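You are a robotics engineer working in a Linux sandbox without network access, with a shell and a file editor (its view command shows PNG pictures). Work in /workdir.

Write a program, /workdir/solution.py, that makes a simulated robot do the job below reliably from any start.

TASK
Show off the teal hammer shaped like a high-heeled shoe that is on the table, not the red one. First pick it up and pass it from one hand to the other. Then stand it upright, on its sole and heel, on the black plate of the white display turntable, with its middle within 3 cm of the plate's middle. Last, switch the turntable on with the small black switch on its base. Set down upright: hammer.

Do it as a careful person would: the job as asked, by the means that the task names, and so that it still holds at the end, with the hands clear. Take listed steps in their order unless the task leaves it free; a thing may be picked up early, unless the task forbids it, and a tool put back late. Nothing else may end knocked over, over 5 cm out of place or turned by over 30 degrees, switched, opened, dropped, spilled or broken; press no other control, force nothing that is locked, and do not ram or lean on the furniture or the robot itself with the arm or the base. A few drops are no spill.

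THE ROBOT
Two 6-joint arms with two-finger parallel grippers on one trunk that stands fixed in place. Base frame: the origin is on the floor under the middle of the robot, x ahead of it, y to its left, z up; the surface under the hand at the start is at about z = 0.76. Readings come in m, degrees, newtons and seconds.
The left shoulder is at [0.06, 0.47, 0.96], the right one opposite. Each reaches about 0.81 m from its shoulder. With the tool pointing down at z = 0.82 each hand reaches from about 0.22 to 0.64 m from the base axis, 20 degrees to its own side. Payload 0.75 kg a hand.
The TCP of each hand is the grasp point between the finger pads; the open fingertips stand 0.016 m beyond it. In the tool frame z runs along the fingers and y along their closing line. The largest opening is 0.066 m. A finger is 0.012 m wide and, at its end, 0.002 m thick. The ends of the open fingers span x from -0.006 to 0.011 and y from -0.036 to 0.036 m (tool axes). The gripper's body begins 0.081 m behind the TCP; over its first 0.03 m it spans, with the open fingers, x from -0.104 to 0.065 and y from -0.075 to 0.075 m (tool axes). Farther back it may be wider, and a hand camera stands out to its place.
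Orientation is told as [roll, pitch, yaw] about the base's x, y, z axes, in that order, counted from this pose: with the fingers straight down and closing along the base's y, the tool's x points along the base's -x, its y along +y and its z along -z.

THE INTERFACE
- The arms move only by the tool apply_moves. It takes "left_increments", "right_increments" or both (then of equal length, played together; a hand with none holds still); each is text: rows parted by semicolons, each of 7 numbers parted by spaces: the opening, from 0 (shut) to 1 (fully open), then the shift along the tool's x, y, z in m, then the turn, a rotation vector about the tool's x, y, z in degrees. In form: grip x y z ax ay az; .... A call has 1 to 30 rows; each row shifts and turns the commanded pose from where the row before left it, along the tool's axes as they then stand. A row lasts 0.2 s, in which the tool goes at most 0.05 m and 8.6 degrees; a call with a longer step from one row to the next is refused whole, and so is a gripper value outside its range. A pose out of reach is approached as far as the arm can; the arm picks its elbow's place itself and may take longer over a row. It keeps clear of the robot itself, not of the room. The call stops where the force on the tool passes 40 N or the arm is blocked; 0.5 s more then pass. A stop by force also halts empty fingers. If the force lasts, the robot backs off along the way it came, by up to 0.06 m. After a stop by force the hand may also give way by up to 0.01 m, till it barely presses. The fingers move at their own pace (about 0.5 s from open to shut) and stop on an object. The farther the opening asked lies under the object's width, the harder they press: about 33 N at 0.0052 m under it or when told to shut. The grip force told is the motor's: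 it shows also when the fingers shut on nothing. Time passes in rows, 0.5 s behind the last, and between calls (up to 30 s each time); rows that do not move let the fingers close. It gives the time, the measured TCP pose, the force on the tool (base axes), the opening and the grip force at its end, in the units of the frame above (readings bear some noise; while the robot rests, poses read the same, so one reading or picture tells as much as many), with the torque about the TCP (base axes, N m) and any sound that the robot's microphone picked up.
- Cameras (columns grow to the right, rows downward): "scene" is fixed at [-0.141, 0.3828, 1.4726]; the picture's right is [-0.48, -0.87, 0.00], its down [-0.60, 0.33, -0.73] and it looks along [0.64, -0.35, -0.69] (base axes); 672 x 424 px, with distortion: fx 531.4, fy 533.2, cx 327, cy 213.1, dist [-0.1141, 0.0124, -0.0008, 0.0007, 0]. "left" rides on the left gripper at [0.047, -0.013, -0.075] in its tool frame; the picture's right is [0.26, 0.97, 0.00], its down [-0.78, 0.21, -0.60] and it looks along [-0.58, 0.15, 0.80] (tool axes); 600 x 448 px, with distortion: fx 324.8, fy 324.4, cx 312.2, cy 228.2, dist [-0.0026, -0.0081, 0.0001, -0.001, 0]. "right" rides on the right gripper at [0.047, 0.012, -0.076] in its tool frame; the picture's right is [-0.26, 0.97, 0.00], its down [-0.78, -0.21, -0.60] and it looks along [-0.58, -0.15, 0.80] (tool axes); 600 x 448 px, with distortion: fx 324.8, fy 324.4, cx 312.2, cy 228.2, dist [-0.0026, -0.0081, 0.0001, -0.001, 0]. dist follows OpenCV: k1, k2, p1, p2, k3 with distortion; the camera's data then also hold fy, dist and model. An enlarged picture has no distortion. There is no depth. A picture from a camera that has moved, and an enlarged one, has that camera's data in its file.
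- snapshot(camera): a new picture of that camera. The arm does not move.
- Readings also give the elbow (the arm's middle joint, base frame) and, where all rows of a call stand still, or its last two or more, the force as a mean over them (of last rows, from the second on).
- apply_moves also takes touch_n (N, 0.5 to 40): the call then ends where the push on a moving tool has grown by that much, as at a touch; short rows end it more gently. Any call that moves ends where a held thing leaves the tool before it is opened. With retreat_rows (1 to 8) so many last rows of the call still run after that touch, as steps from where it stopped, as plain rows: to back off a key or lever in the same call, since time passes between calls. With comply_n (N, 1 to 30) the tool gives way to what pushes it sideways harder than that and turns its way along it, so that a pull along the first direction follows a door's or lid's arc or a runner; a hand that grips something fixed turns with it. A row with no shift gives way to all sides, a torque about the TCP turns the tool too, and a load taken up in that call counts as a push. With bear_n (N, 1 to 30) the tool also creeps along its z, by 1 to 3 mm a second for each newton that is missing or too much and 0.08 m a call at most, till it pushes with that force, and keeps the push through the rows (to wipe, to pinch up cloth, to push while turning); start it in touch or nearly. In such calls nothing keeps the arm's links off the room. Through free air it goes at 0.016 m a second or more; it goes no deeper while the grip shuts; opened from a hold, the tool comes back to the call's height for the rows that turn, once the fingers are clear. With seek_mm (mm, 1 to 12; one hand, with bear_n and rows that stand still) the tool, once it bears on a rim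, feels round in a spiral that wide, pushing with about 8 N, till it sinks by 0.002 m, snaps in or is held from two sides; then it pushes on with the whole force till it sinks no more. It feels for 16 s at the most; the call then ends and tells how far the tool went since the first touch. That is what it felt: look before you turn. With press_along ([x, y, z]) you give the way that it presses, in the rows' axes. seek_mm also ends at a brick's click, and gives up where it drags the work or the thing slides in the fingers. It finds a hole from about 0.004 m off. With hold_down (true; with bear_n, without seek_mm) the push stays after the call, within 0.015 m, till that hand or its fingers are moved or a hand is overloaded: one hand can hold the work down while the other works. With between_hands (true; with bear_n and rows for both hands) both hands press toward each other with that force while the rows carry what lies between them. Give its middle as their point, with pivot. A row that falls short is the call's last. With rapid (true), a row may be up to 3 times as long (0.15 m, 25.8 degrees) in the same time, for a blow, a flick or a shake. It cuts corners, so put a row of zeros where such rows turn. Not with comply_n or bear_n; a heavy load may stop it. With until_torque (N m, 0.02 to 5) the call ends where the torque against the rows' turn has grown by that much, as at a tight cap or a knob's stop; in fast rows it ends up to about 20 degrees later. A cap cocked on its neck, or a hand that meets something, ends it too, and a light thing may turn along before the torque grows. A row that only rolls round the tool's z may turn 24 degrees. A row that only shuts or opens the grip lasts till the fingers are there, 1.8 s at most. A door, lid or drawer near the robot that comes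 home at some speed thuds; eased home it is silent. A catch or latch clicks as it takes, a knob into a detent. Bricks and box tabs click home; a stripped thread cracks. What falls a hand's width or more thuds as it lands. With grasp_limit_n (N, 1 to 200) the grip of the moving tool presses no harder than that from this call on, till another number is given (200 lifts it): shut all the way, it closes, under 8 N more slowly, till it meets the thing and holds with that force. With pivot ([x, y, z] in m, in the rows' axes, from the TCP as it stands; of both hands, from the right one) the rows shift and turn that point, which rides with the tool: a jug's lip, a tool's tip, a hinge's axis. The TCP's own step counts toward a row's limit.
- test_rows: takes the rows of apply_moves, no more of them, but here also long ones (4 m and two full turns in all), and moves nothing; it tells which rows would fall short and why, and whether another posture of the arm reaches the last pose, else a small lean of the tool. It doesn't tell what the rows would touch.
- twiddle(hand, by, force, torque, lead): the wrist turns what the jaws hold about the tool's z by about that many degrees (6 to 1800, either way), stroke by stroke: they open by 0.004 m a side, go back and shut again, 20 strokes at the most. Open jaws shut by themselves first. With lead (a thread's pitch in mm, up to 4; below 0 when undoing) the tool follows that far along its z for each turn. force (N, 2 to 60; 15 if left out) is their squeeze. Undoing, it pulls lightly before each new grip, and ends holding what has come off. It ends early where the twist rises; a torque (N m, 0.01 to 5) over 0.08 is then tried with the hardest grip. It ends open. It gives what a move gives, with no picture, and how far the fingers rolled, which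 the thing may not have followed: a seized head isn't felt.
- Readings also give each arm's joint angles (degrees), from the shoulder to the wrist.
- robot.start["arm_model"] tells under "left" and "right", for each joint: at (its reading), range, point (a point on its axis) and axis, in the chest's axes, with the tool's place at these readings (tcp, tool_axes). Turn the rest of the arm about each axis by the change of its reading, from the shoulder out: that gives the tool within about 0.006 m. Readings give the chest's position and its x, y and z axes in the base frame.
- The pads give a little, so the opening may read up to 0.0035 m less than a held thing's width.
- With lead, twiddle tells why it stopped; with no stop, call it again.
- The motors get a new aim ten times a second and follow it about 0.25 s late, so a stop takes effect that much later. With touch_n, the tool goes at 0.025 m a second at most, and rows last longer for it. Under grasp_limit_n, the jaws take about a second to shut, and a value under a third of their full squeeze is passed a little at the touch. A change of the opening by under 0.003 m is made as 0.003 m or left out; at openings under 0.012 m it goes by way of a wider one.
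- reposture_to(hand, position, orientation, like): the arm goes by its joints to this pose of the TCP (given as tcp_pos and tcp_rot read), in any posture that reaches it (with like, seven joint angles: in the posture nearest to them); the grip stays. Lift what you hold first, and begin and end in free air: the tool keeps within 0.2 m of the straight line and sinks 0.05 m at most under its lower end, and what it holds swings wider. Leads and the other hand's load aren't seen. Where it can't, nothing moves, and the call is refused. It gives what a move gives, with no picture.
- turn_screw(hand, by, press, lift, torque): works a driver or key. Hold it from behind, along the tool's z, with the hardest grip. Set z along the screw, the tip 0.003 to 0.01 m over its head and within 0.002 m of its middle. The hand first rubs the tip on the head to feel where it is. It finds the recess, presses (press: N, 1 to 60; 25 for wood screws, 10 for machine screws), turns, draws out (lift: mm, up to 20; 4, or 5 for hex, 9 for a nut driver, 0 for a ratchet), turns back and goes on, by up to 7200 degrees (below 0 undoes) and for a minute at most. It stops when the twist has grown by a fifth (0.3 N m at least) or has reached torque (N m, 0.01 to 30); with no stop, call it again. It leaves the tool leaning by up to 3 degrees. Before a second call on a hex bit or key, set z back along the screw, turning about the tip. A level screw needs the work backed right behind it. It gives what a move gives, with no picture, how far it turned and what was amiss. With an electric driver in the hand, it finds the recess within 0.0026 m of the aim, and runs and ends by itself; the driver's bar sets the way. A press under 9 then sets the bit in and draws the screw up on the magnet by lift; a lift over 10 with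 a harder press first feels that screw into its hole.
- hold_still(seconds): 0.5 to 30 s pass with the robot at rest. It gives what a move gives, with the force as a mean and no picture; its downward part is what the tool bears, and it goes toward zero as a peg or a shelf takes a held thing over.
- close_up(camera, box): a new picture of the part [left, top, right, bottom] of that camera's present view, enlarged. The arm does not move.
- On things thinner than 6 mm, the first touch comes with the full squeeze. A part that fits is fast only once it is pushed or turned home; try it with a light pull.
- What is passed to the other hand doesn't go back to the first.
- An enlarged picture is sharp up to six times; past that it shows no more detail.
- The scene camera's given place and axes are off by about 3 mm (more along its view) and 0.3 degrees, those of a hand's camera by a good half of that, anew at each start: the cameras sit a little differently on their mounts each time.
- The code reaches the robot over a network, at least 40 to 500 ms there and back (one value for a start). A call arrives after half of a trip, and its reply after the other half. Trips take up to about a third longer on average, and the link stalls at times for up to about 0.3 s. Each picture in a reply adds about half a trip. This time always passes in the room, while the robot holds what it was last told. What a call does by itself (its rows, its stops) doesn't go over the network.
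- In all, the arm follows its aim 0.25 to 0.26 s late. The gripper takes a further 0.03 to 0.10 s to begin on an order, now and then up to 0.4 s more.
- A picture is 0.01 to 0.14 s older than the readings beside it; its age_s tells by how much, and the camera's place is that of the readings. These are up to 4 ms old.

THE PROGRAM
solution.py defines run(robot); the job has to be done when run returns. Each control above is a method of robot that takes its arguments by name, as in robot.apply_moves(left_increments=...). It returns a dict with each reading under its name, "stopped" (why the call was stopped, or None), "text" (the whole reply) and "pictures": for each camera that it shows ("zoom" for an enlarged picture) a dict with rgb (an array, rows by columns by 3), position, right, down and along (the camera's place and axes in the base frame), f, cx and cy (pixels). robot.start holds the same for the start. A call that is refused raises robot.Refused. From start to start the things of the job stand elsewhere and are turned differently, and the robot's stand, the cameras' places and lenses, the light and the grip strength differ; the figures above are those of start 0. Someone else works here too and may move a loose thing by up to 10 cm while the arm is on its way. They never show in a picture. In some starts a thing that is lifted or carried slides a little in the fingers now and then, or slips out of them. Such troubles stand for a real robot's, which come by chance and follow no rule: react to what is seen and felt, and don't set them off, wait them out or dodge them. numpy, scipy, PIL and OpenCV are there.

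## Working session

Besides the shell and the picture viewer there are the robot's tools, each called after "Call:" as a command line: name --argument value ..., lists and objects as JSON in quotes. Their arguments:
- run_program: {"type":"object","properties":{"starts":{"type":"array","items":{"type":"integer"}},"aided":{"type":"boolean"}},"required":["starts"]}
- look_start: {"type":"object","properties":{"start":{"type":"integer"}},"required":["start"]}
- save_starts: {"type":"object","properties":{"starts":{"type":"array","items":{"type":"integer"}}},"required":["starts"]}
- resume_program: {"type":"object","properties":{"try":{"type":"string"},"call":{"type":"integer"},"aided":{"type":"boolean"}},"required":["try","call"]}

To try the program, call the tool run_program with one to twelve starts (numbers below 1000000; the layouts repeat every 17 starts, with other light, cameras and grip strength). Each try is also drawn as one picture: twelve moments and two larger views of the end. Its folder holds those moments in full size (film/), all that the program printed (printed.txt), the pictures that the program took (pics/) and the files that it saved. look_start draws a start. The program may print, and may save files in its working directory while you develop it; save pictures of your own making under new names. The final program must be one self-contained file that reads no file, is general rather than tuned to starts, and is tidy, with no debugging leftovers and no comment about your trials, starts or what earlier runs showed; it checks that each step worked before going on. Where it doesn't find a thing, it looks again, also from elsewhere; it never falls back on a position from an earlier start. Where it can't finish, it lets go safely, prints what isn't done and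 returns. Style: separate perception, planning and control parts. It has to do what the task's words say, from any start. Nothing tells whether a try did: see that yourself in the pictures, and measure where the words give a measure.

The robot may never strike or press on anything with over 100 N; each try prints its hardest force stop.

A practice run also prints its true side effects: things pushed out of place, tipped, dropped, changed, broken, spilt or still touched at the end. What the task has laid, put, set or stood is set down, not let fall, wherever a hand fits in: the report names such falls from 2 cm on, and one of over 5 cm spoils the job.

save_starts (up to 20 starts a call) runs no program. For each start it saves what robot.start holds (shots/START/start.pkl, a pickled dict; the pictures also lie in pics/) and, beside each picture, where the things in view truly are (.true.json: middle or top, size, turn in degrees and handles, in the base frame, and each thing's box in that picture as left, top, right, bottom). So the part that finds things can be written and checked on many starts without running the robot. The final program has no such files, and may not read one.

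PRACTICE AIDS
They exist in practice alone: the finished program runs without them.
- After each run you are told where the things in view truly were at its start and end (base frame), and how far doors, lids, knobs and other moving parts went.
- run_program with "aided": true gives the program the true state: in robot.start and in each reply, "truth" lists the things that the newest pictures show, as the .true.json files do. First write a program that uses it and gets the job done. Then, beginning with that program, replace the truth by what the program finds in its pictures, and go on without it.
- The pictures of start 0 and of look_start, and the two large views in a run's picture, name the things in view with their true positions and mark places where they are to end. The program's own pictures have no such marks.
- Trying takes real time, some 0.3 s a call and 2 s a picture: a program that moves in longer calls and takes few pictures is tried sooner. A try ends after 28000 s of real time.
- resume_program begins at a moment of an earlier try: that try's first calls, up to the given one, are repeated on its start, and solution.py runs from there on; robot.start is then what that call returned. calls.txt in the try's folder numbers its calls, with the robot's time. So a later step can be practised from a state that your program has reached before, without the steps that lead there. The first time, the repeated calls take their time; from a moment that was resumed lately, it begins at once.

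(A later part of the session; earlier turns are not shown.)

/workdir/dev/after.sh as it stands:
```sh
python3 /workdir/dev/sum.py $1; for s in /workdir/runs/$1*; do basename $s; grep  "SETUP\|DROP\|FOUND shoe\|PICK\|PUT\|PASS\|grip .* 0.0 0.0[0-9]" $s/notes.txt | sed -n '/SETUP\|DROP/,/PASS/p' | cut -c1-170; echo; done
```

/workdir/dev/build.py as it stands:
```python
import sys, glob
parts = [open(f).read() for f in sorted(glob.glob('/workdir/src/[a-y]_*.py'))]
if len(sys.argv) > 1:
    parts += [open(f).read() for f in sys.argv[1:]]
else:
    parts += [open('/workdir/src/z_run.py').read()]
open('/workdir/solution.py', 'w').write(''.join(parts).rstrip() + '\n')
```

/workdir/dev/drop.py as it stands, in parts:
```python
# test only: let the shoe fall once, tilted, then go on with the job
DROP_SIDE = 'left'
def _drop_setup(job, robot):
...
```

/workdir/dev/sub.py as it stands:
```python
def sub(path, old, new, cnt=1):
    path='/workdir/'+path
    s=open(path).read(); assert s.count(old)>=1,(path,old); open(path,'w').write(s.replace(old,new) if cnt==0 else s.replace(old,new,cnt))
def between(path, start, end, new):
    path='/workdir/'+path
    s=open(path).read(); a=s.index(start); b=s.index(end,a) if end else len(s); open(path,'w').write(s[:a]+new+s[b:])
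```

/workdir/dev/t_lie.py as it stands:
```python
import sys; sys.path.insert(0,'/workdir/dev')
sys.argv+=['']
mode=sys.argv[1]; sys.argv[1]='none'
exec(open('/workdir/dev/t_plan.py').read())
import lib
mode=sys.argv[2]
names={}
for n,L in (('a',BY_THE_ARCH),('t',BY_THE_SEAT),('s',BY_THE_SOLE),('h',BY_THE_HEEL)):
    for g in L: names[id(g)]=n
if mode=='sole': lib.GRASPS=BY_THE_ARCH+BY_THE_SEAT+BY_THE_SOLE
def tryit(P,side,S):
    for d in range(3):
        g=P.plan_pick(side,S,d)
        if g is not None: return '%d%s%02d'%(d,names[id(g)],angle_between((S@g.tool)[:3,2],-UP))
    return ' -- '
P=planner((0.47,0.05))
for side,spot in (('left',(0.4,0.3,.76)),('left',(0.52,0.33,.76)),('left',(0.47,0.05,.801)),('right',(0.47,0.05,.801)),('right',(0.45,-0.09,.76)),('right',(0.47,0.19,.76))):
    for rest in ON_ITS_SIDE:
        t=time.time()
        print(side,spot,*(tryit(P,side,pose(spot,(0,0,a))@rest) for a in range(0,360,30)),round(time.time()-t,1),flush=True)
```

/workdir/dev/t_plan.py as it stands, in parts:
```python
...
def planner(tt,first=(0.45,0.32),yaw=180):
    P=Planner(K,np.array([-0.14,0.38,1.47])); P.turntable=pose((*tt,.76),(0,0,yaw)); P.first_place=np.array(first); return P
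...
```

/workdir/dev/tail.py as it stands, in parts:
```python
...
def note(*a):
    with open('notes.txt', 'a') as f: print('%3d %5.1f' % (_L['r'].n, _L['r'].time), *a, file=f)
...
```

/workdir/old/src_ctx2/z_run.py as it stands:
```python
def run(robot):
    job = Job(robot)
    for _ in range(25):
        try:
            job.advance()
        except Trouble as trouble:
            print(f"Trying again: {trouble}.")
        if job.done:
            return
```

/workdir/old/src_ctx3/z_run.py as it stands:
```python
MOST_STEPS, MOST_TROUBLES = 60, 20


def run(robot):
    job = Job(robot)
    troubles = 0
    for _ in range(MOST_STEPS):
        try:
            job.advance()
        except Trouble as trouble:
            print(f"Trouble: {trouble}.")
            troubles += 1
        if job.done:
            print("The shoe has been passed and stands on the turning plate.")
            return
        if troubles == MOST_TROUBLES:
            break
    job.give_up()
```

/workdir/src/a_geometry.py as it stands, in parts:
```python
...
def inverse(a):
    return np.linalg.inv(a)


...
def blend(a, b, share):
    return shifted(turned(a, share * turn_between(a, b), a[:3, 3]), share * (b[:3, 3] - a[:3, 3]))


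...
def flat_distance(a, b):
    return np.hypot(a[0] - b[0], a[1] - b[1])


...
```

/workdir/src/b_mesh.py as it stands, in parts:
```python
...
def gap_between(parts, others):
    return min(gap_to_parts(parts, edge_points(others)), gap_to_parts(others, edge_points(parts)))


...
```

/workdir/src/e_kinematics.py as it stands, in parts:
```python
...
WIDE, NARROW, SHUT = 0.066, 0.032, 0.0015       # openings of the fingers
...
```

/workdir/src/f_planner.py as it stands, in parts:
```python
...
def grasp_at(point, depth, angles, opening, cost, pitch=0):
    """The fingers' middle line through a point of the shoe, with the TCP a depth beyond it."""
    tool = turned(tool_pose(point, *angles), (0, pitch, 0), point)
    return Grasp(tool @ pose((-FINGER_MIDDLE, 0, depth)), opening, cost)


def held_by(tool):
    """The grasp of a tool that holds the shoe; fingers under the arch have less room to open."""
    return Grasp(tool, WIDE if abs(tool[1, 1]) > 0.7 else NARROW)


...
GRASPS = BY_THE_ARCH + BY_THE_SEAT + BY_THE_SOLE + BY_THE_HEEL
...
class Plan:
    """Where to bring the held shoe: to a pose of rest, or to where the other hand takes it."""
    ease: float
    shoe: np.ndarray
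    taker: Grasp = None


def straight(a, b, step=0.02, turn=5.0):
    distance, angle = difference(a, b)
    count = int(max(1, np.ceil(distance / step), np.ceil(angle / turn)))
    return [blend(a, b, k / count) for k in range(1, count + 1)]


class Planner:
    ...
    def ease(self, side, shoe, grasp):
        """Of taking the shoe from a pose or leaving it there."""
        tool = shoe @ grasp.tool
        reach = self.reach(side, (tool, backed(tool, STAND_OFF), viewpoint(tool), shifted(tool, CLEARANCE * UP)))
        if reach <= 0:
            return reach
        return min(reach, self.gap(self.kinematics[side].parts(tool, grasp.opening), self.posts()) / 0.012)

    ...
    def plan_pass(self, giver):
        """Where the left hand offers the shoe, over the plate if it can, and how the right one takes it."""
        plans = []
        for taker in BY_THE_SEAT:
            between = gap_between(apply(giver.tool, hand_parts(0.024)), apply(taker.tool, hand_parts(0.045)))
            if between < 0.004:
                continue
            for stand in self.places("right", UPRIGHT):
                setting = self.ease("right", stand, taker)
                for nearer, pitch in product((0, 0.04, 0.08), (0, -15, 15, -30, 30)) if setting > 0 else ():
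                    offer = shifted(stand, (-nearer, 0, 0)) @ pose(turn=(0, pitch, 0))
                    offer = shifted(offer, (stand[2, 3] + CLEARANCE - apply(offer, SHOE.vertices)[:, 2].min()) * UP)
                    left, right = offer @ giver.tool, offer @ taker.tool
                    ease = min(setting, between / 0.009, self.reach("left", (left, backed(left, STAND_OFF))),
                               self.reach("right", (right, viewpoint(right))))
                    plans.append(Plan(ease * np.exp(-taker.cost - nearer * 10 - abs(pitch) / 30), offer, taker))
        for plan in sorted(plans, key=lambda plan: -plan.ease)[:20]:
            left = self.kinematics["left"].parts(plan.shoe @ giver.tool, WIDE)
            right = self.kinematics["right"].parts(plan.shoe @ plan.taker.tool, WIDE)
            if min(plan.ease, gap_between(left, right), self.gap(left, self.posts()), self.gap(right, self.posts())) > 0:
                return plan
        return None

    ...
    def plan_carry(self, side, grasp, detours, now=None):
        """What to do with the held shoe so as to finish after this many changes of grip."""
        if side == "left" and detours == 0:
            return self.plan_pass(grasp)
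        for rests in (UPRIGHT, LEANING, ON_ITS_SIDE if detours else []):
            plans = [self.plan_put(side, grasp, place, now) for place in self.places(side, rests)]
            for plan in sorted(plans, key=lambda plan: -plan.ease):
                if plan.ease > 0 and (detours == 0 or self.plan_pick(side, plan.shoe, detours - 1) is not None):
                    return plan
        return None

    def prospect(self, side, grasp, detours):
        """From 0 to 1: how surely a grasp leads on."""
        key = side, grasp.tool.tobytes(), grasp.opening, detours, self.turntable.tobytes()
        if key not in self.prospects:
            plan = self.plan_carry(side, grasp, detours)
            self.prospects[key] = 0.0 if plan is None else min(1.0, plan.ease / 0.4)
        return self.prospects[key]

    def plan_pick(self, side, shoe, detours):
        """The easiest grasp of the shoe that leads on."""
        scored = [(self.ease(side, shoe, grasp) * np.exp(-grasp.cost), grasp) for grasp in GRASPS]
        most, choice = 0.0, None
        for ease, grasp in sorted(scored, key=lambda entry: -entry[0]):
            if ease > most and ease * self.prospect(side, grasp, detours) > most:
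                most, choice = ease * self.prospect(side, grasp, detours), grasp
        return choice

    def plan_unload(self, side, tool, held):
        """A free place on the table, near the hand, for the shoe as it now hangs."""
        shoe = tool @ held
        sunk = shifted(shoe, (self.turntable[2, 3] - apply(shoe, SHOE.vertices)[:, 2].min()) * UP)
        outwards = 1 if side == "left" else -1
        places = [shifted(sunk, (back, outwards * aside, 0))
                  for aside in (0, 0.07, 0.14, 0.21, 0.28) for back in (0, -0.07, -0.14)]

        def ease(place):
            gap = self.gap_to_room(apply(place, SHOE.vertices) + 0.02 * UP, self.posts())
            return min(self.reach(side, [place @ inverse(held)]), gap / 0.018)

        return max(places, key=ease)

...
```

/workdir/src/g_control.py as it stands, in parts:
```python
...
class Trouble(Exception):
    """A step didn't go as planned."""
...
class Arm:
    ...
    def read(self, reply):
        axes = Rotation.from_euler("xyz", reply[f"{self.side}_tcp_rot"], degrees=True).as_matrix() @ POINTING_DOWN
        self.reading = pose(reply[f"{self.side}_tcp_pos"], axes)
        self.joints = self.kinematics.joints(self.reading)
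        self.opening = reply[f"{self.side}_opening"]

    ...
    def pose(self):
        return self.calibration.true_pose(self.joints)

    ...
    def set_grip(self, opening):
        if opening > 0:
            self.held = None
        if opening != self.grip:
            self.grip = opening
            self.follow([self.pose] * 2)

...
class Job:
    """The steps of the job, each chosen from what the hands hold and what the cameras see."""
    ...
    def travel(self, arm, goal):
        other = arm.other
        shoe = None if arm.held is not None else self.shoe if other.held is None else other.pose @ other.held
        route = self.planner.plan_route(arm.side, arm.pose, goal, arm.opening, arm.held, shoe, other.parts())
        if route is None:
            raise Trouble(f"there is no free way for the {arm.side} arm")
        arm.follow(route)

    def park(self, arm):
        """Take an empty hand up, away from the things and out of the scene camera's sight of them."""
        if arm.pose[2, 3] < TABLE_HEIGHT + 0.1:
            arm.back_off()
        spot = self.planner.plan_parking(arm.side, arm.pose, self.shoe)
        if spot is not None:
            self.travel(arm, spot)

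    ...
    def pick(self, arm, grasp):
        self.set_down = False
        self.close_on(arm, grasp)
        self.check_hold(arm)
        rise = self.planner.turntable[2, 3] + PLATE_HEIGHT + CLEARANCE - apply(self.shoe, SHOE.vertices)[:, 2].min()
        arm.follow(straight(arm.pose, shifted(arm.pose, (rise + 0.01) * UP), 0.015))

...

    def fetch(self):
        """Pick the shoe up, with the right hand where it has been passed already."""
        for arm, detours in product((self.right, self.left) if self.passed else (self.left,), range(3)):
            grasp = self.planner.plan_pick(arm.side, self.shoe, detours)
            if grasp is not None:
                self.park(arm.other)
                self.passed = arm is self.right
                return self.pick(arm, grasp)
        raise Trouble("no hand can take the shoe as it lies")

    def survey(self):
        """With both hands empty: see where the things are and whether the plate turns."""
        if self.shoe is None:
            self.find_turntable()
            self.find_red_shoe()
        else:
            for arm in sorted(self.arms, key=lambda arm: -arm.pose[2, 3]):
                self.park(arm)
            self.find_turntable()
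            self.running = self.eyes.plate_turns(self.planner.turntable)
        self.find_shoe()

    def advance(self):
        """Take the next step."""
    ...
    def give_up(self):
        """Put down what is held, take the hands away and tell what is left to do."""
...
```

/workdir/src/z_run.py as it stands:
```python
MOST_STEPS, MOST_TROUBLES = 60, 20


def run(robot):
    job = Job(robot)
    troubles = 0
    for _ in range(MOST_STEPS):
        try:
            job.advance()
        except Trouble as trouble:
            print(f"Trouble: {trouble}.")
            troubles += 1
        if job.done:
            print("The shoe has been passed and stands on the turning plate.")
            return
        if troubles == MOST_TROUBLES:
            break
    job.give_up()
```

```bash
cd /workdir && python3 - <<'E'
import sys,re; sys.path.insert(0,'dev')
from sub import *
s=open('dev/lay.py').read()
s=re.sub(r"e, g = max.*", "e, g = max(((P.ease('left', job.shoe, g), g) for g in [grasp_at((-0.021, 0, 0.0366), -0.009, (az, 47, 180), NARROW, 0, -45) for az in (96, -96)]), key=lambda x: x[0])", s)
open('dev/lay.py','w').write(s)
E
python3 dev/build.py dev/lay.py dev/tail.py; cat > /tmp/t.py <<'E'
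import sys; sys.argv=['','none']
exec(open('/workdir/dev/t_plan.py').read())
P=planner((0.47,0.05))
for x,y in ((.369,.334),(.384,.336),(.424,.227),(.526,.269),(.482,.227),(.474,.321),(.503,.266),(.462,.32)):
    print(x,y,[round(P.ease('left',pose((x,y,.76)),grasp_at((-0.021, 0, 0.0366), -0.009, (az, 47, 180), NARROW, 0, -45)),2) for az in (96,-96)])
E
python3 /tmp/t.py
```

```text
0.369 0.334 [np.float64(0.58), np.float64(0.56)]
0.384 0.336 [np.float64(0.58), np.float64(0.58)]
0.424 0.227 [np.float64(-2.13), np.float64(0.58)]
0.526 0.269 [np.float64(-1.63), np.float64(0.58)]
0.482 0.227 [np.float64(-2.83), np.float64(0.58)]
0.474 0.321 [np.float64(0.41), np.float64(0.58)]
0.503 0.266 [np.float64(-1.93), np.float64(0.58)]
0.462 0.32 [np.float64(0.58), np.float64(0.58)]
```

```bash
cd /workdir && sed -i 's/for az in (96, -96)\]), key=lambda x: x\[0\])/for az in (96, -96)]), key=lambda x: min(x[0], 0.3))/' dev/lay.py && python3 dev/build.py dev/lay.py dev/tail.py
```

```text
(no output)
```

Call:
run_program --starts '[8,0,1,11,10]' --aided true

```text
start 8: the program ran to its end; ended at 173 s after 146 calls; force stops 0; side effects: none; picture: runs/018_start8/film.png
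truly, at the start (base frame, m): shoe hammer middle [0.369, 0.334, 0.798], turned 0.0 degrees; turntable top top [0.47, 0.05, 0.801], turned 180.0 degrees; turntable switch middle [0.375, 0.051, 0.784], turned to -10.0 degrees (shut -10.0, open 10.0); turntable plate middle [0.47, 0.05, 0.797], turned to 0.0 degrees (shut 0.0, open 360.0); display turntable middle [0.45, 0.05, 0.776], turned 180.0 degrees; shoe hammer middle [0.372, -0.21, 0.798], turned 0.0 degrees
truly, at the end (base frame, m): shoe hammer middle [0.468, 0.044, 0.839], turned -52.0 degrees; turntable top top [0.469, 0.051, 0.801], turned 49.0 degrees; turntable switch middle [0.374, 0.051, 0.784], turned to 10.0 degrees (shut -10.0, open 10.0); shoe hammer middle [0.372, -0.21, 0.798], turned 0.0 degrees; stock box lid middle [0.4, -0.476, 0.815], turned -89.0 degrees; stock box middle [0.4, -0.476, 0.79], turned -89.0 degrees; turntable plate middle [0.469, 0.051, 0.797], turned to 229.6 degrees (shut 0.0, open 360.0); display turntable middle [0.449, 0.051, 0.776], turned 179.0 degrees
truly, parts that move: turntable switch turns from -10 (shut) to 10 (open) degrees: -10 at the start, -10 to 10 on the way, 10 at the end; turntable plate turns from 0 (shut) to 360 (open) degrees: 0 at the start, 0 to 229.6 on the way, 229.6 at the end
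done

start 0: the program ran to its end; ended at 277 s after 160 calls; force stops 0; side effects: none; picture: runs/018_start0/film.png
truly, at the start (base frame, m): shoe hammer middle [0.384, 0.336, 0.798], turned 0.0 degrees; turntable top top [0.47, 0.1, 0.801], turned 180.0 degrees; turntable switch middle [0.375, 0.101, 0.784], turned to -10.0 degrees (shut -10.0, open 10.0); turntable plate middle [0.47, 0.1, 0.797], turned to 0.0 degrees (shut 0.0, open 360.0); display turntable middle [0.45, 0.1, 0.776], turned 180.0 degrees; shoe hammer middle [0.435, -0.24, 0.798], turned 0.0 degrees; stock box lid middle [0.4, -0.426, 0.815], turned -89.0 degrees
truly, at the end (base frame, m): shoe hammer middle [0.479, 0.111, 0.839], turned 55.0 degrees; turntable top top [0.469, 0.101, 0.801], turned 155.0 degrees; turntable switch middle [0.374, 0.101, 0.784], turned to 10.0 degrees (shut -10.0, open 10.0); stock box lid middle [0.4, -0.426, 0.815], turned -89.0 degrees; shoe hammer middle [0.435, -0.24, 0.798], turned 0.0 degrees; stock box middle [0.4, -0.426, 0.79], turned -89.0 degrees
truly, parts that move: turntable switch turns from -10 (shut) to 10 (open) degrees: -10 at the start, -10 to 10 on the way, 10 at the end; turntable plate turns from 0 (shut) to 360 (open) degrees: 0 at the start, 0 to 42.3 on the way, 42.3 at the end
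Trouble: the shoe isn't seen where it was.
done

start 1: the program ran to its end; ended at 171 s after 145 calls; force stops 0; side effects: none; picture: runs/018_start1/film.png
truly, at the start (base frame, m): shoe hammer middle [0.474, 0.321, 0.798], turned 0.0 degrees; turntable top top [0.47, 0.05, 0.801], turned 180.0 degrees; turntable switch middle [0.375, 0.051, 0.784], turned to -10.0 degrees (shut -10.0, open 10.0); turntable plate middle [0.47, 0.05, 0.797], turned to 0.0 degrees (shut 0.0, open 360.0); display turntable middle [0.45, 0.05, 0.776], turned 180.0 degrees; shoe hammer middle [0.435, -0.293, 0.798], turned 0.0 degrees
truly, at the end (base frame, m): shoe hammer middle [0.479, 0.039, 0.839], turned -52.0 degrees; turntable top top [0.47, 0.051, 0.801], turned 49.0 degrees; turntable switch middle [0.375, 0.052, 0.784], turned to 10.0 degrees (shut -10.0, open 10.0); shoe hammer middle [0.435, -0.293, 0.798], turned 0.0 degrees; stock box lid middle [0.4, -0.476, 0.815], turned -89.0 degrees; stock box middle [0.4, -0.476, 0.79], turned -89.0 degrees; turntable plate middle [0.47, 0.051, 0.797], turned to 229.9 degrees (shut 0.0, open 360.0); display turntable middle [0.45, 0.051, 0.776], turned 179.0 degrees
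truly, parts that move: turntable switch turns from -10 (shut) to 10 (open) degrees: -10 at the start, -10 to 10 on the way, 10 at the end; turntable plate turns from 0 (shut) to 360 (open) degrees: 0 at the start, 0 to 229.9 on the way, 229.9 at the end
done

start 11: the program ran to its end; ended at 307 s after 224 calls; force stops 0; side effects: none; picture: runs/018_start11/film.png
truly, at the start (base frame, m): shoe hammer middle [0.462, 0.32, 0.798], turned 0.0 degrees; turntable top top [0.47, 0.05, 0.801], turned 180.0 degrees; turntable switch middle [0.375, 0.051, 0.784], turned to -10.0 degrees (shut -10.0, open 10.0); shoe hammer middle [0.435, -0.128, 0.798], turned 0.0 degrees; turntable plate middle [0.47, 0.05, 0.797], turned to 0.0 degrees (shut 0.0, open 360.0); display turntable middle [0.45, 0.05, 0.776], turned 180.0 degrees
truly, at the end (base frame, m): shoe hammer middle [0.486, 0.048, 0.839], turned -5.0 degrees; turntable top top [0.469, 0.051, 0.801], turned 96.0 degrees; turntable switch middle [0.374, 0.051, 0.784], turned to 10.0 degrees (shut -10.0, open 10.0); stock box lid middle [0.4, -0.476, 0.815], turned -89.0 degrees; shoe hammer middle [0.435, -0.128, 0.798], turned 0.0 degrees; stock box middle [0.4, -0.476, 0.79], turned -89.0 degrees
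truly, parts that move: turntable switch turns from -10 (shut) to 10 (open) degrees: -10 at the start, -10 to 10 on the way, 10 at the end; turntable plate turns from 0 (shut) to 360 (open) degrees: 0 at the start, -0.5 to 41.1 on the way, 41.1 at the end
done

start 10: the program ran to its end; ended at 135 s after 115 calls; force stops 0; side effects: none; picture: runs/018_start10/film.png
truly, at the start (base frame, m): shoe hammer middle [0.424, 0.227, 0.798], turned 0.0 degrees; turntable top top [0.47, 0.05, 0.801], turned 180.0 degrees; turntable switch middle [0.375, 0.051, 0.784], turned to -10.0 degrees (shut -10.0, open 10.0); turntable plate middle [0.47, 0.05, 0.797], turned to 0.0 degrees (shut 0.0, open 360.0); display turntable middle [0.45, 0.05, 0.776], turned 180.0 degrees; shoe hammer middle [0.435, -0.281, 0.798], turned 0.0 degrees; stock box lid middle [0.52, 0.745, 0.815], turned -98.0 degrees
truly, at the end (base frame, m): shoe hammer middle [0.466, 0.035, 0.839], turned -108.0 degrees; turntable top top [0.47, 0.051, 0.801], turned 52.0 degrees; turntable switch middle [0.375, 0.051, 0.784], turned to 10.0 degrees (shut -10.0, open 10.0); shoe hammer middle [0.435, -0.281, 0.798], turned 0.0 degrees; stock box lid middle [0.4, -0.476, 0.815], turned -89.0 degrees; stock box middle [0.4, -0.476, 0.79], turned -89.0 degrees; turntable plate middle [0.47, 0.051, 0.797], turned to 232.5 degrees (shut 0.0, open 360.0); display turntable middle [0.45, 0.051, 0.776], turned 179.0 degrees
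truly, parts that move: turntable switch turns from -10 (shut) to 10 (open) degrees: -10 at the start, -10 to 10 on the way, 10 at the end; turntable plate turns from 0 (shut) to 360 (open) degrees: 0 at the start, 0 to 232.5 on the way, 232.5 at the end
done
```

```bash
cd /workdir && bash dev/after.sh 018
```

```text
018_start0 7:PICK-l 21:(shoe 0.56) 23:PUT-l 27:(shoe 0.00) 31:(shoe 0.00) 43:PICK-l 56:PUT-l 76:PICK-l 79:(shoe 0.00) 79:!the shoe isn't seen where it was! 87:PICK-l 100:PASS 118:PUT-r 142:SWITCH 160:END
018_start1 7:PICK-l 18:(shoe 0.52) 20:(shoe 0.62) 20:PUT-l 22:(shoe 0.64) 40:PICK-l 52:PUT-l 72:PICK-l 86:PASS 105:PUT-r 107:(shoe 0.57) 128:SWITCH 145:END
018_start10 7:PICK-l 18:(shoe 0.61) 20:(shoe 0.62) 20:PUT-l 23:(shoe 0.48) 27:(shoe 0.45) 43:PICK-l 55:PASS 72:PUT-r 98:SWITCH 115:END
018_start11 7:PICK-l 10:(shoe 0.16) 10:!the shoe isn't seen where it was! 19:PICK-l 27:(shoe 0.64) 29:(shoe 0.47) 31:(shoe 0.60) 31:PUT-l 35:(shoe 0.00) 39:(shoe 0.00) 51:PICK-l 63:PUT-l 66:(shoe 0.42) 70:(shoe 0.41) 84:PICK-l 96:PUT-l 99:(shoe 0.44) 103:(shoe 0.40) 117:PICK-l 130:PASS 133:slidl[-10, -1, -6] 134:PUT-l 154:PICK-l 168:PASS 184:PUT-r 207:SWITCH 224:END
018_start8 7:PICK-l 18:(shoe 0.61) 20:PUT-l 41:PICK-l 53:PUT-l 75:PICK-l 88:PASS 107:PUT-r 109:(shoe 0.59) 129:SWITCH 146:END
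018_start0
  6   0.0 SETUP ease 0.5896114136560535
  7  11.2 PICK left [-0.0229 -0.0089  0.0398] [ 52.7  27.8 -50.1] 0.032
 20  29.5   grip left 0.0 0.0058
 23  32.7 PUT left [0.3911 0.3734 0.778 ] [-86.   -7.5 180. ]
 35  57.1 DROP laid [0.3911 0.3734 0.778 ] [-86.   -7.5 180. ]
 43  70.2 FOUND shoe ('[0.3962 0.3677 0.778 ] [ -85.9   -7.3 -179.6]', [0.3961, 0.3298, 0.7808]) TRUE [0.389, 0.329, 0.782] yaw -179.0 tilt 86
 43  70.2 PICK left [-0.0253 -0.0075  0.0409] [-72.8 -42.3 155.3] 0.032
 53  93.1   grip left 0.0 0.0058
 56  96.3 PUT left [0.3931 0.3451 0.764 ] [-15.   0. 170.]
 76 129.2 FOUND shoe ('[0.3945 0.3467 0.7582] [ -0.    0.1 171.1]', [0.3937, 0.3468, 0.7962]) TRUE [0.387, 0.347, 0.798] yaw 171.0 tilt 0
 76 129.2 PICK left [-0.0298  0.      0.0383] [ 0. 22.  0.] 0.066
 87 152.9 FOUND shoe ('[0.3268 0.2849 0.7582] [ -0.    0.1 158.7]', [0.3262, 0.2851, 0.7962]) TRUE [0.32, 0.285, 0.798] yaw 159.0 tilt 0
 87 152.9 PICK left [-0.0279  0.      0.0385] [ 0. 10.  0.] 0.066
 97 171.8   grip left 0.0 0.025
100 175.0 PASS 0.53 [0.4817 0.1105 0.839 ] [ 0.  0. 80.] [-0.0605  0.      0.0639] [  0. -48.   0.]

018_start1
  6   0.0 SETUP ease 0.4128663355577513
  7   7.3 PICK left [-0.0229 -0.0089  0.0398] [ 52.7  27.8 -50.1] 0.032
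 17  17.2   grip left 0.0 0.006
 20  19.5 PUT left [0.4602 0.3149 0.7797] [-86.   -7.5  90. ]
 32  32.5 DROP laid [0.4602 0.3149 0.7797] [-86.   -7.5  90. ]
 40  41.3 FOUND shoe ('[0.4591 0.3138 0.7797] [-85.9  -7.5  88.7]', [0.4211, 0.315, 0.7825]) TRUE [0.423, 0.319, 0.782] yaw 89.0 tilt 86
 40  41.3 PICK left [-0.0253 -0.0075  0.0409] [-72.8 -42.3 155.3] 0.032
 49  61.3   grip left 0.0 0.0057
 52  63.6 PUT left [0.4262 0.3242 0.7657] [-15.   0. 160.]
 72  89.1 FOUND shoe ('[0.424  0.3289 0.7598] [  0.1   0.1 163.4]', [0.4233, 0.3292, 0.7978]) TRUE [0.426, 0.335, 0.798] yaw 163.0 tilt 0
 72  89.1 PICK left [-0.0362  0.      0.0409] [  0. -22. 180.] 0.066
 83 100.1   grip left 0.0 0.0232
 86 102.3 PASS 0.39 [0.4678 0.0572 0.8407] [ 0.  0. 80.] [-0.0602  0.      0.0669] [  0. -70.   0.]

018_start10
  6   0.0 SETUP ease 0.5827754323347687
  7   7.5 PICK left [-0.0229  0.0089  0.0398] [-52.7  27.8  50.1] 0.032
 17  19.9   grip left 0.0 0.0058
 20  22.4 PUT left [0.4366 0.2631 0.779 ] [ 86.   -7.5 -20. ]
 35  43.2 DROP laid [0.4366 0.2631 0.779 ] [ 86.   -7.5 -20. ]
 43  52.5 FOUND shoe ('[0.4341 0.2653 0.7791] [ 86.   -7.3 -18.6]', [0.4224, 0.2293, 0.7818]) TRUE [0.421, 0.227, 0.782] yaw -19.0 tilt 86
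 43  52.5 PICK left [-0.0185  0.009   0.0341] [-90.  45.   0.] 0.032
 52  63.1   grip left 0.0 0.0058
 55  65.4 PASS 1.0 [0.4817 0.056  0.84  ] [ 0.  0. 20.] [-0.0611  0.      0.0624] [  0. -36.   0.]

018_start11
  6   0.0 SETUP ease 0.58449209943709
  7   8.6 PICK left [-0.0229 -0.0089  0.0398] [ 52.7  27.8 -50.1] 0.032
 19  26.5 FOUND shoe ('[0.4612 0.3872 0.7597] [ -0.1   0.2 -50. ]', [0.4618, 0.3866, 0.7977]) TRUE [0.465, 0.381, 0.798] yaw -50.0 tilt 0
 19  26.5 SETUP ease 0.6076286091617853
 19  26.5 PICK left [-0.0229 -0.0089  0.0398] [ 52.7  27.8 -50.1] 0.032
 28  39.8   grip left 0.0 0.0056
 31  42.3 PUT left [0.4469 0.3501 0.7796] [-86.   -7.5 130. ]
 43  60.6 DROP laid [0.4469 0.3501 0.7796] [-86.   -7.5 130. ]
 51  71.7 FOUND shoe ('[0.4484 0.3518 0.7798] [-86.   -7.4 130.1]', [0.4191, 0.3276, 0.7825]) TRUE [0.422, 0.32, 0.782] yaw 130.0 tilt 86
 51  71.7 PICK left [-0.0253 -0.0075  0.0409] [-72.8 -42.3 155.3] 0.032
 60  91.5   grip left 0.0 0.006
 63  94.0 PUT left [0.4183 0.3358 0.7657] [-15.  -0. 180.]
 84 122.5 FOUND shoe ('[0.4319 0.3565 0.7797] [-86.   -7.4 162.6]', [0.4202, 0.3204, 0.7824]) TRUE [0.423, 0.313, 0.782] yaw 163.0 tilt 86
 84 122.5 PICK left [-0.0253 -0.0075  0.0409] [-72.8 -42.3 155.3] 0.032
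 93 135.2   grip left 0.0 0.006
 96 137.8 PUT left [0.4183 0.3358 0.7657] [-15.  -0. 180.]
117 166.2 FOUND shoe ('[0.4238 0.3504 0.7598] [ -0.    0.1 170.8]', [0.4231, 0.3505, 0.7978]) TRUE [0.428, 0.345, 0.798] yaw 171.0 tilt 0
117 166.2 PICK left [-0.0298  0.      0.0383] [ 0. 22.  0.] 0.066
127 181.2   grip left 0.0 0.0236
130 183.7 PASS 1.0 [0.4717 0.0684 0.8407] [ 0.  0. 80.] [-0.0611  0.      0.0624] [  0. -36.   0.]

018_start8
  6   0.0 SETUP ease 0.5979052580814923
  7   7.8 PICK left [-0.0229 -0.0089  0.0398] [ 52.7  27.8 -50.1] 0.032
 17  17.6   grip left 0.0 0.0059
 20  19.8 PUT left [0.4105 0.3359 0.78  ] [-86.   -7.5 100. ]
 33  37.0 DROP laid [0.4105 0.3359 0.78  ] [-86.   -7.5 100. ]
 41  45.5 FOUND shoe ('[0.412  0.3351 0.78  ] [-86.   -7.5  99.4]', [0.3745, 0.3292, 0.7827]) TRUE [0.373, 0.334, 0.782] yaw 100.0 tilt 86
 41  45.5 PICK left [-0.0253 -0.0075  0.0409] [-72.8 -42.3 155.3] 0.032
 50  64.3   grip left 0.0 0.0059
 53  66.5 PUT left [0.3734 0.3387 0.766 ] [-15.   0. 160.]
 75  93.1 FOUND shoe ('[0.3761 0.3451 0.7601] [ -0.1   0.1 150.5]', [0.3755, 0.3454, 0.7982]) TRUE [0.376, 0.349, 0.798] yaw 151.0 tilt 0
 75  93.1 PICK left [-0.0362  0.      0.0409] [  0. -22. 180.] 0.066
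 85 103.2   grip left 0.0 0.0231
 88 105.5 PASS 0.33 [0.471  0.0529 0.841 ] [ 0.  0. 80.] [-0.0602  0.      0.0669] [  0. -70.   0.]
```

```bash
cd /workdir && python3 dev/build.py dev/dropr.py dev/tail.py; sed -i 's#/SETUP\\|DROP/,/PASS/p#/SETUP\\|DROP/,$p#' dev/after.sh; cat dev/after.sh
```

```text
python3 /workdir/dev/sum.py $1; for s in /workdir/runs/$1*; do basename $s; grep  "SETUP\|DROP\|FOUND shoe\|PICK\|PUT\|PASS\|grip .* 0.0 0.0[0-9]" $s/notes.txt | sed -n '/SETUP\|DROP/,$p' | cut -c1-170; echo; done
```

Call:
run_program --starts '[1,2,7,13]' --aided true

```text
start 1: the program crashed; ended at 47 s after 40 calls; force stops 0; side effects: hammer shelf is still touched; hammer shelf does not stay where it was left; picture: runs/019_start1/film.png
truly, at the start (base frame, m): shoe hammer middle [0.474, 0.321, 0.798], turned 0.0 degrees; turntable top top [0.47, 0.05, 0.801], turned 180.0 degrees; turntable switch middle [0.375, 0.051, 0.784], turned to -10.0 degrees (shut -10.0, open 10.0); turntable plate middle [0.47, 0.05, 0.797], turned to 0.0 degrees (shut 0.0, open 360.0); display turntable middle [0.45, 0.05, 0.776], turned 180.0 degrees; shoe hammer middle [0.435, -0.293, 0.798], turned 0.0 degrees
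truly, at the end (base frame, m): shoe hammer middle [0.467, 0.066, 0.868], turned 80.0 degrees; turntable top top [0.47, 0.05, 0.801], turned 180.0 degrees; turntable switch middle [0.375, 0.051, 0.784], turned to -10.0 degrees (shut -10.0, open 10.0); turntable plate middle [0.47, 0.05, 0.797], turned to 0.0 degrees (shut 0.0, open 360.0); display turntable middle [0.45, 0.05, 0.776], turned 180.0 degrees; shoe hammer middle [0.435, -0.293, 0.798], turned 0.0 degrees
truly, parts that move: turntable switch turns from -10 (shut) to 10 (open) degrees: -10 at the start, -10 to -10 on the way, -10 at the end; turntable plate turns from 0 (shut) to 360 (open) degrees: 0 at the start, 0 to 0 on the way, 0 at the end
Traceback (most recent call last):
  File "solution.py", line 1444, in run
    try: _run(_L['r'])
         ~~~~^^^^^^^^^
  File "solution.py", line 1368, in run
    job = Job(robot); _drop_setup(job, robot)
                      ~~~~~~~~~~~^^^^^^^^^^^^
  File "solution.py", line 1366, in _drop_setup
    job.travel(L, tool); L.set_grip(WIDE); L.back_off()
    ~~~~~~~~~~^^^^^^^^^
  File "solution.py", line 1417, in new
    r = old(self, *a, **k)
  File "solution.py", line 1182, in travel
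    raise Trouble(f"there is no free way for the {arm.side} arm")
<run_path>.Trouble: there is no free way for the right arm

start 2: the program ran to its end; ended at 249 s after 191 calls; force stops 0; side effects: hammer shelf went back to the first hand; picture: runs/019_start2/film.png
truly, at the start (base frame, m): shoe hammer middle [0.399, 0.331, 0.798], turned 0.0 degrees; turntable top top [0.47, 0.15, 0.801], turned 180.0 degrees; turntable switch middle [0.375, 0.151, 0.784], turned to -10.0 degrees (shut -10.0, open 10.0); shoe hammer middle [0.487, -0.11, 0.798], turned 0.0 degrees; turntable plate middle [0.47, 0.15, 0.797], turned to 0.0 degrees (shut 0.0, open 360.0); display turntable middle [0.45, 0.15, 0.776], turned 180.0 degrees; stock box lid middle [0.4, -0.376, 0.815], turned -89.0 degrees; stock box middle [0.4, -0.376, 0.79], turned -89.0 degrees
truly, at the end (base frame, m): shoe hammer middle [0.458, 0.141, 0.839], turned -137.0 degrees; turntable top top [0.47, 0.151, 0.801], turned 19.0 degrees; turntable switch middle [0.375, 0.151, 0.784], turned to 10.0 degrees (shut -10.0, open 10.0); stock box lid middle [0.4, -0.376, 0.815], turned -89.0 degrees; stock box middle [0.4, -0.376, 0.79], turned -89.0 degrees; turntable plate middle [0.47, 0.151, 0.797], turned to 199.6 degrees (shut 0.0, open 360.0); shoe hammer middle [0.487, -0.11, 0.798], turned 0.0 degrees; display turntable middle [0.45, 0.151, 0.776], turned 179.0 degrees
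truly, parts that move: turntable switch turns from -10 (shut) to 10 (open) degrees: -10 at the start, -10 to 10 on the way, 10 at the end; turntable plate turns from 0 (shut) to 360 (open) degrees: 0 at the start, 0 to 199.6 on the way, 199.6 at the end
done

start 7: the program crashed; ended at 50 s after 36 calls; force stops 0; side effects: hammer shelf is still touched; hammer shelf does not stay where it was left; picture: runs/019_start7/film.png
truly, at the start (base frame, m): shoe hammer middle [0.503, 0.266, 0.798], turned 0.0 degrees; turntable top top [0.52, 0.05, 0.801], turned 180.0 degrees; turntable switch middle [0.425, 0.051, 0.784], turned to -10.0 degrees (shut -10.0, open 10.0); turntable plate middle [0.52, 0.05, 0.797], turned to 0.0 degrees (shut 0.0, open 360.0); display turntable middle [0.5, 0.05, 0.776], turned 180.0 degrees; shoe hammer middle [0.485, -0.277, 0.798], turned 0.0 degrees
truly, at the end (base frame, m): shoe hammer middle [0.48, 0.062, 0.875], turned 80.0 degrees; turntable top top [0.52, 0.05, 0.801], turned 180.0 degrees; turntable switch middle [0.425, 0.051, 0.784], turned to -10.0 degrees (shut -10.0, open 10.0); turntable plate middle [0.52, 0.05, 0.797], turned to 0.0 degrees (shut 0.0, open 360.0); display turntable middle [0.5, 0.05, 0.776], turned 180.0 degrees; shoe hammer middle [0.485, -0.277, 0.798], turned 0.0 degrees
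truly, parts that move: turntable switch turns from -10 (shut) to 10 (open) degrees: -10 at the start, -10 to -10 on the way, -10 at the end; turntable plate turns from 0 (shut) to 360 (open) degrees: 0 at the start, 0 to 0 on the way, 0 at the end
Traceback (most recent call last):
  File "solution.py", line 1444, in run
    try: _run(_L['r'])
         ~~~~^^^^^^^^^
  File "solution.py", line 1368, in run
    job = Job(robot); _drop_setup(job, robot)
                      ~~~~~~~~~~~^^^^^^^^^^^^
  File "solution.py", line 1366, in _drop_setup
    job.travel(L, tool); L.set_grip(WIDE); L.back_off()
    ~~~~~~~~~~^^^^^^^^^
  File "solution.py", line 1417, in new
    r = old(self, *a, **k)
  File "solution.py", line 1182, in travel
    raise Trouble(f"there is no free way for the {arm.side} arm")
<run_path>.Trouble: there is no free way for the right arm

start 13: the program ran to its end; ended at 351 s after 260 calls; force stops 0; side effects: hammer shelf went back to the first hand; picture: runs/019_start13/film.png
truly, at the start (base frame, m): shoe hammer middle [0.481, 0.278, 0.798], turned 0.0 degrees; turntable top top [0.47, 0.05, 0.801], turned 180.0 degrees; turntable switch middle [0.375, 0.051, 0.784], turned to -10.0 degrees (shut -10.0, open 10.0); turntable plate middle [0.47, 0.05, 0.797], turned to 0.0 degrees (shut 0.0, open 360.0); display turntable middle [0.45, 0.05, 0.776], turned 180.0 degrees; shoe hammer middle [0.435, -0.239, 0.798], turned 0.0 degrees
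truly, at the end (base frame, m): shoe hammer middle [0.476, 0.038, 0.839], turned -59.0 degrees; turntable top top [0.47, 0.051, 0.801], turned 57.0 degrees; turntable switch middle [0.375, 0.052, 0.784], turned to 10.0 degrees (shut -10.0, open 10.0); shoe hammer middle [0.435, -0.239, 0.798], turned 0.0 degrees; stock box lid middle [0.4, -0.476, 0.815], turned -89.0 degrees; stock box middle [0.4, -0.476, 0.79], turned -89.0 degrees; turntable plate middle [0.47, 0.051, 0.797], turned to 237.4 degrees (shut 0.0, open 360.0); display turntable middle [0.45, 0.051, 0.776], turned 179.0 degrees
truly, parts that move: turntable switch turns from -10 (shut) to 10 (open) degrees: -10 at the start, -10 to 10 on the way, 10 at the end; turntable plate turns from 0 (shut) to 360 (open) degrees: 0 at the start, 0 to 237.4 on the way, 237.4 at the end
done
```

```bash
cd /workdir && bash dev/after.sh 019
```

```text
019_start1 7:PICK-l 23:PASS 40:!there is no free way for the right arm! CRASH     try: _run(_L['r'])          ~~~~^^^^^^^^^                       ~~~~~~~~~~~^^^^^^^^^^^^     ~~~~~~~~~~^^^^^^^^^ 
019_start13 7:PICK-l 24:PASS 54:PICK-l 65:(shoe 0.00) 67:(shoe 0.00) 67:PUT-l 69:(shoe 0.00) 73:(shoe 0.00) 86:PICK-l 102:(shoe 0.06) 102:PUT-l 121:PICK-l 134:PUT-l 136:(shoe 0.06) 153:PICK-l 168:PUT-l 187:PICK-l 201:PASS 220:PUT-r 243:SWITCH 260:END
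019_start2 7:PICK-l 9:(shoe 0.31) 9:!the shoe isn't seen where it was! 17:PICK-l 29:PASS 58:PICK-l 71:PUT-l 77:(shoe 0.06) 91:PICK-l 103:PUT-l 122:PICK-l 135:PASS 152:PUT-r 160:(shoe 0.64) 160:slidr[-6, 0, 2] 174:SWITCH 191:END
019_start7 7:PICK-l 19:PASS 36:!there is no free way for the right arm! CRASH     try: _run(_L['r'])          ~~~~^^^^^^^^^                       ~~~~~~~~~~~^^^^^^^^^^^^     ~~~~~~~~~~^^^^^^^^^ 
019_start1
 40  47.1 DROP 76.8651525544528 -25.976269248840538 6

019_start13
 41  49.2 DROP -75.24056649997068 149.44205455768105 3
 54  86.9 FOUND shoe ('[0.4322 0.0507 0.8202] [-86.   -7.5 175.7]', [0.429, 0.0129, 0.8229]) TRUE [0.432, 0.012, 0.823] yaw 176.0 tilt 86
 54  86.9 PICK left [-0.0678 -0.0093  0.0217] [180.  -55.  -82.5] 0.032
 64 113.9   grip left 0.0 0.0186
 67 115.5 PUT left [0.4794 0.3137 0.7792] [-86.   -7.5 180. ]
 86 140.9 FOUND shoe ('[0.4791 0.3121 0.7793] [ -86.    -7.4 -179.6]', [0.4791, 0.2741, 0.782]) TRUE [0.481, 0.274, 0.782] yaw -179.0 tilt 86
 86 140.9 PICK left [-0.0235 -0.009   0.0391] [-90. -45. 180.] 0.032
 99 155.3   grip left 0.0 0.0057
102 157.6 PUT left [0.4794 0.3137 0.7792] [-86.   -7.5 180. ]
121 178.9 FOUND shoe ('[0.4798 0.3128 0.7793] [ -86.    -7.5 -179.7]', [0.4797, 0.2748, 0.782]) TRUE [0.482, 0.275, 0.782] yaw -179.0 tilt 86
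121 178.9 PICK left [-0.0235 -0.009   0.0391] [-90. -45. 180.] 0.032
131 191.1   grip left 0.0 0.0057
134 193.6 PUT left [0.4794 0.3137 0.7792] [-86.   -7.5 180. ]
153 214.9 FOUND shoe ('[0.4794 0.315  0.7793] [ -86.    -7.4 -179.8]', [0.4792, 0.277, 0.782]) TRUE [0.482, 0.277, 0.782] yaw -179.0 tilt 86
153 214.9 PICK left [-0.0253 -0.0075  0.0409] [-72.8 -42.3 155.3] 0.032
165 229.5   grip left 0.0 0.0057
168 231.8 PUT left [0.4289 0.2853 0.7652] [-15.   0. 170.]
187 256.6 FOUND shoe ('[0.4276 0.286  0.7592] [  0.1   0.2 170.9]', [0.4268, 0.2861, 0.7972]) TRUE [0.428, 0.288, 0.798] yaw 171.0 tilt 0
187 256.6 PICK left [-0.0298  0.      0.0383] [ 0. 22.  0.] 0.066
198 272.3   grip left 0.0 0.0243
201 274.6 PASS 0.82 [0.4704 0.0615 0.8402] [ 0.  0. 70.] [-0.0611  0.      0.0624] [  0. -36.   0.]
217 302.7   grip right 0.0 0.0285
220 306.4 PUT right [0.4704 0.0615 0.8002] [ 0.  0. 70.]
243 330.3 FOUND shoe ('[0.4744 0.0614 0.8002] [-0.1  0.1 70.5]', [0.4745, 0.0621, 0.8382]) TRUE [0.476, 0.063, 0.839] yaw 71.0 tilt 0
260 350.7 FOUND shoe ('[0.4727 0.0363 0.8002] [  0.    0.  -62.3]', [0.473, 0.0357, 0.8383]) TRUE [0.475, 0.038, 0.839] yaw -61.0 tilt 0

019_start2
 45  53.7 DROP -65.21045617362833 114.7309980384058 5
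 58  84.4 FOUND shoe ('[0.413  0.1544 0.8201] [-85.9  -7.5 158.9]', [0.3991, 0.1191, 0.8229]) TRUE [0.397, 0.121, 0.821] yaw 160.0 tilt 87
 58  84.4 PICK left [-0.0235 -0.009   0.0391] [-90. -45. 180.] 0.032
 68 109.8   grip left 0.0 0.0058
 71 111.5 PUT left [0.4143 0.3628 0.7791] [-86.   -7.5 160. ]
 91 133.3 FOUND shoe ('[0.4148 0.3612 0.7791] [-85.9  -7.5 160.7]', [0.402, 0.3254, 0.7818]) TRUE [0.4, 0.327, 0.782] yaw 161.0 tilt 86
 91 133.3 PICK left [-0.0253 -0.0075  0.0409] [-72.8 -42.3 155.3] 0.032
100 144.6   grip left 0.0 0.0058
103 146.8 PUT left [0.405  0.3363 0.7651] [-15.   0. 160.]
122 169.6 FOUND shoe ('[0.4038 0.3377 0.7592] [  0.1   0.1 160.3]', [0.4031, 0.338, 0.7972]) TRUE [0.401, 0.341, 0.798] yaw 160.0 tilt 0
122 169.6 PICK left [-0.0362  0.      0.0409] [  0. -22. 180.] 0.066
132 180.3   grip left 0.0 0.0231
135 182.6 PASS 0.28 [0.4819 0.1526 0.8401] [ 0.  0. 30.] [-0.0602  0.      0.0669] [  0. -70.   0.]
149 202.6   grip right 0.0 0.0304
152 205.1 PUT right [0.4819 0.1526 0.8001] [ 0.  0. 30.]
174 230.7 FOUND shoe ('[0.4862 0.1532 0.8003] [-0.1 -0.  28.4]', [0.4868, 0.1536, 0.8383]) TRUE [0.484, 0.156, 0.839] yaw 29.0 tilt 0
191 248.1 FOUND shoe ('[0.4596 0.1383 0.8002] [   0.1    0.  -139.1]', [0.459, 0.138, 0.8383]) TRUE [0.458, 0.141, 0.839] yaw -138.0 tilt 0

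019_start7
 36  49.8 DROP 72.06979956991793 -38.86575639558194 1
```

```bash
cd /workdir && python3 - <<'E'
import sys; sys.path.insert(0,'dev')
from sub import *
between('src/g_control.py','    def fetch(self):','    def survey(self):','''    def fetch(self):
        """Pick the shoe up: with the left hand before the pass, and only with the right one after it."""
        arm = self.right if self.passed else self.left
        for detours in range(3):
            plan = self.planner.plan_pick(arm.side, self.shoe, detours)
            if plan is not None:
                self.park(arm.other)
                return self.pick(arm, plan.taker)
        self.set_down = True
        raise Trouble(f"the {arm.side} hand can't take the shoe as it lies")

''')
between('src/f_planner.py','    def plan_pick(','    def plan_unload','''    def plan_pick(self, side, shoe, detours, least=0.0):
        """The easiest grasp of the shoe that leads on."""
        plans = [Plan(self.ease(side, shoe, grasp) * np.exp(-grasp.cost), shoe, grasp) for grasp in GRASPS]
        choice = None
        for plan in by_ease(plans):
            if plan.ease > least:
                plan.ease *= self.prospect(side, plan.taker, detours)
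            if plan.ease > least:
                choice, least = plan, plan.ease
        return choice

''')
sub('src/f_planner.py','''            for plan in sorted(plans, key=lambda plan: -plan.ease):
                if plan.ease > 0 and (detours == 0 or self.plan_pick(side, plan.shoe, detours - 1) is not None):''',
'''            for plan in by_ease(plans):
                if detours == 0 or self.plan_pick(side, plan.shoe, detours - 1, least=0.15) is not None:''')
sub('src/f_planner.py','''        for plan in sorted(plans, key=lambda plan: -plan.ease)[:20]:''','''        for plan in by_ease(plans)[:20]:''')
sub('src/f_planner.py','if min(plan.ease, gap_between(left, right),','if min(gap_between(left, right),')
sub('src/f_planner.py','''def straight(a, b''','''def by_ease(plans):
    """The plans that can be carried out, the easiest first."""
    return sorted((plan for plan in plans if plan.ease > 0), key=lambda plan: -plan.ease)


def straight(a, b''')
sub('src/f_planner.py','"""Where to bring the held shoe: to a pose of rest, or to where the other hand takes it."""','"""A pose for the shoe, and the grasp by which a hand takes it there, if one does."""')
sub('dev/t_lie.py',"if g is not None: return","if g is not None: g=g.taker; return")
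E
grep -n "set_down" src/g_control.py; python3 dev/t_lie.py x both; python3 dev/t_plan.py up
cat > /tmp/t.py <<'E'
import sys; sys.argv=['','none']
exec(open('/workdir/dev/t_plan.py').read())
for tt in ((0.47,0.05),(0.47,0.10),(0.47,0.15),(0.52,0.05)):
    P=planner(tt)
    for side in ('right','left'):
        print(tt,side,*[''.join(tryit(P,side,pose((tt[0]+dx,tt[1]+dy,.801),(0,0,a))) for a in range(-30,181,15)) for dx,dy in ((0,0),(0.03,0.03),(-0.03,-0.03))])
E
python3 /tmp/t.py
```

```text
148:        self.passed = self.set_down = self.shown = self.running = False
185:        self.shown = (self.passed and self.set_down and angle_between(self.shoe[:3, 2], UP) < 8
261:        self.set_down = False
298:        self.shoe, self.set_down = place, True
348:        self.set_down = True
left (0.4, 0.3, 0.76) 0s08 0s08 0s08 0s08 0s08 0s08 0s08 0s08 0s08 0s08 0s08 0s08 1.0
left (0.4, 0.3, 0.76) 2s08 1s41 1s21 1s21 1s21 1s21 1s21 1s21 1s21 1s21 1s21 1s33 14.1
left (0.52, 0.33, 0.76) 0s08 0s08 0s08 0s08 0s08 0s08 0s08 0s08 0s08 0s08 0s08 0s08 0.2
left (0.52, 0.33, 0.76) 1s21 1s21 1s21 1s21 1s21 2s08 2s08 2s08 1s21 1s21 1s21 1s21 0.7
left (0.47, 0.05, 0.801) 0s08 0s08 0h04 0h39  --   --   --  1s41 1s21 0s08 0s08 0s08 2.4
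left (0.47, 0.05, 0.801) 1s33 1s21 1s41  --   --   --  2h39 2h04 2s08 1s21 1s21 1s21 1.3
right (0.47, 0.05, 0.801) 0s41 0s33 0s41  --   --   --   --   --   --   --   --  0s41 1.3
right (0.47, 0.05, 0.801)  --  0s33 0s21 0s33 0s41  --   --   --   --   --   --   --  1.4
right (0.45, -0.09, 0.76) 0s21 0s21 0s21 0s21 0s08 0s08 0s08  --   --   --  0s41 0s21 0.5
right (0.45, -0.09, 0.76) 0s21 0s21 0s21 0s21 0s21 0s21  --   --   --  0s08 0s08 0s08 0.4
right (0.47, 0.19, 0.76)  --   --   --   --   --   --   --   --   --   --   --   --  0.5
right (0.47, 0.19, 0.76)  --   --   --   --   --   --   --   --   --   --   --   --  0.5
0.28 000 000 000 000 0.7
0.35 000 000 000 000 0.7
0.45 000 000 000 000 0.7
0.53 000 000 000 000 0.4
0.58 111 000 000 000 0.4
0.62 111 111 000 000 0.4
(0.47, 0.05) right 00000000000000- 0-0000000-000-- 000000000000000
(0.47, 0.05) left 111111000000000 111111000000000 111111000000000
(0.47, 0.1) right 0000000000000-- 0--000000--0--- 00000000000000-
(0.47, 0.1) left 000000000000000 000000000000000 000000000000000
(0.47, 0.15) right 0000000000-00-- ----0000------- 00000000000000-
(0.47, 0.15) left 000000000000000 000000000000000 000000000000000
(0.52, 0.05) right 0000000000000-- 0-0000000-00--- 00000000000000-
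(0.52, 0.05) left 111111110000000 111111110000000 111111100000000
```

```bash
cd /workdir && cat > dev/mid.py <<'E'
# test only: let the shoe fall once on its way, then go on with the job
DROP_SIDE = 'left'
def _drop_setup(job, robot):
    rng = np.random.default_rng(int(abs(robot.start['left_tcp_pos'][0]) * 1e4 + abs(robot.start['pictures']['scene']['position'][0]) * 1e4) + 1)
    L = job.left if DROP_SIDE == 'left' else job.right
    while L.held is None:
        try: job.advance()
        except Trouble: pass
    if L is job.left:
        S = L.pose @ L.held; plan = job.planner.plan_pass(held_by(inverse(L.held)))
        want = rng.uniform(0.04, 0.13)
        f = min(np.linspace(0, 1, 50), key=lambda f: abs(flat_distance(blend(S, plan.shoe, f)[:3, 3], job.planner.turntable[:3, 3]) - want))
        note('DROP', want, f)
        job.travel(L, blend(S, plan.shoe, f) @ inverse(L.held))
    else:
        note('DROP')
    L.set_grip(WIDE)
def run(robot):
    job = Job(robot); _drop_setup(job, robot)
    for _ in range(16):
        try: job.advance()
        except Trouble as trouble: print(f"Trouble: {trouble}.")
        if job.done: print('done'); return
    job.give_up()
E
sed "s/DROP_SIDE = 'left'/DROP_SIDE = 'right'/" dev/mid.py > dev/midr.py; python3 dev/build.py dev/mid.py dev/tail.py
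```

```text
(no output)
```

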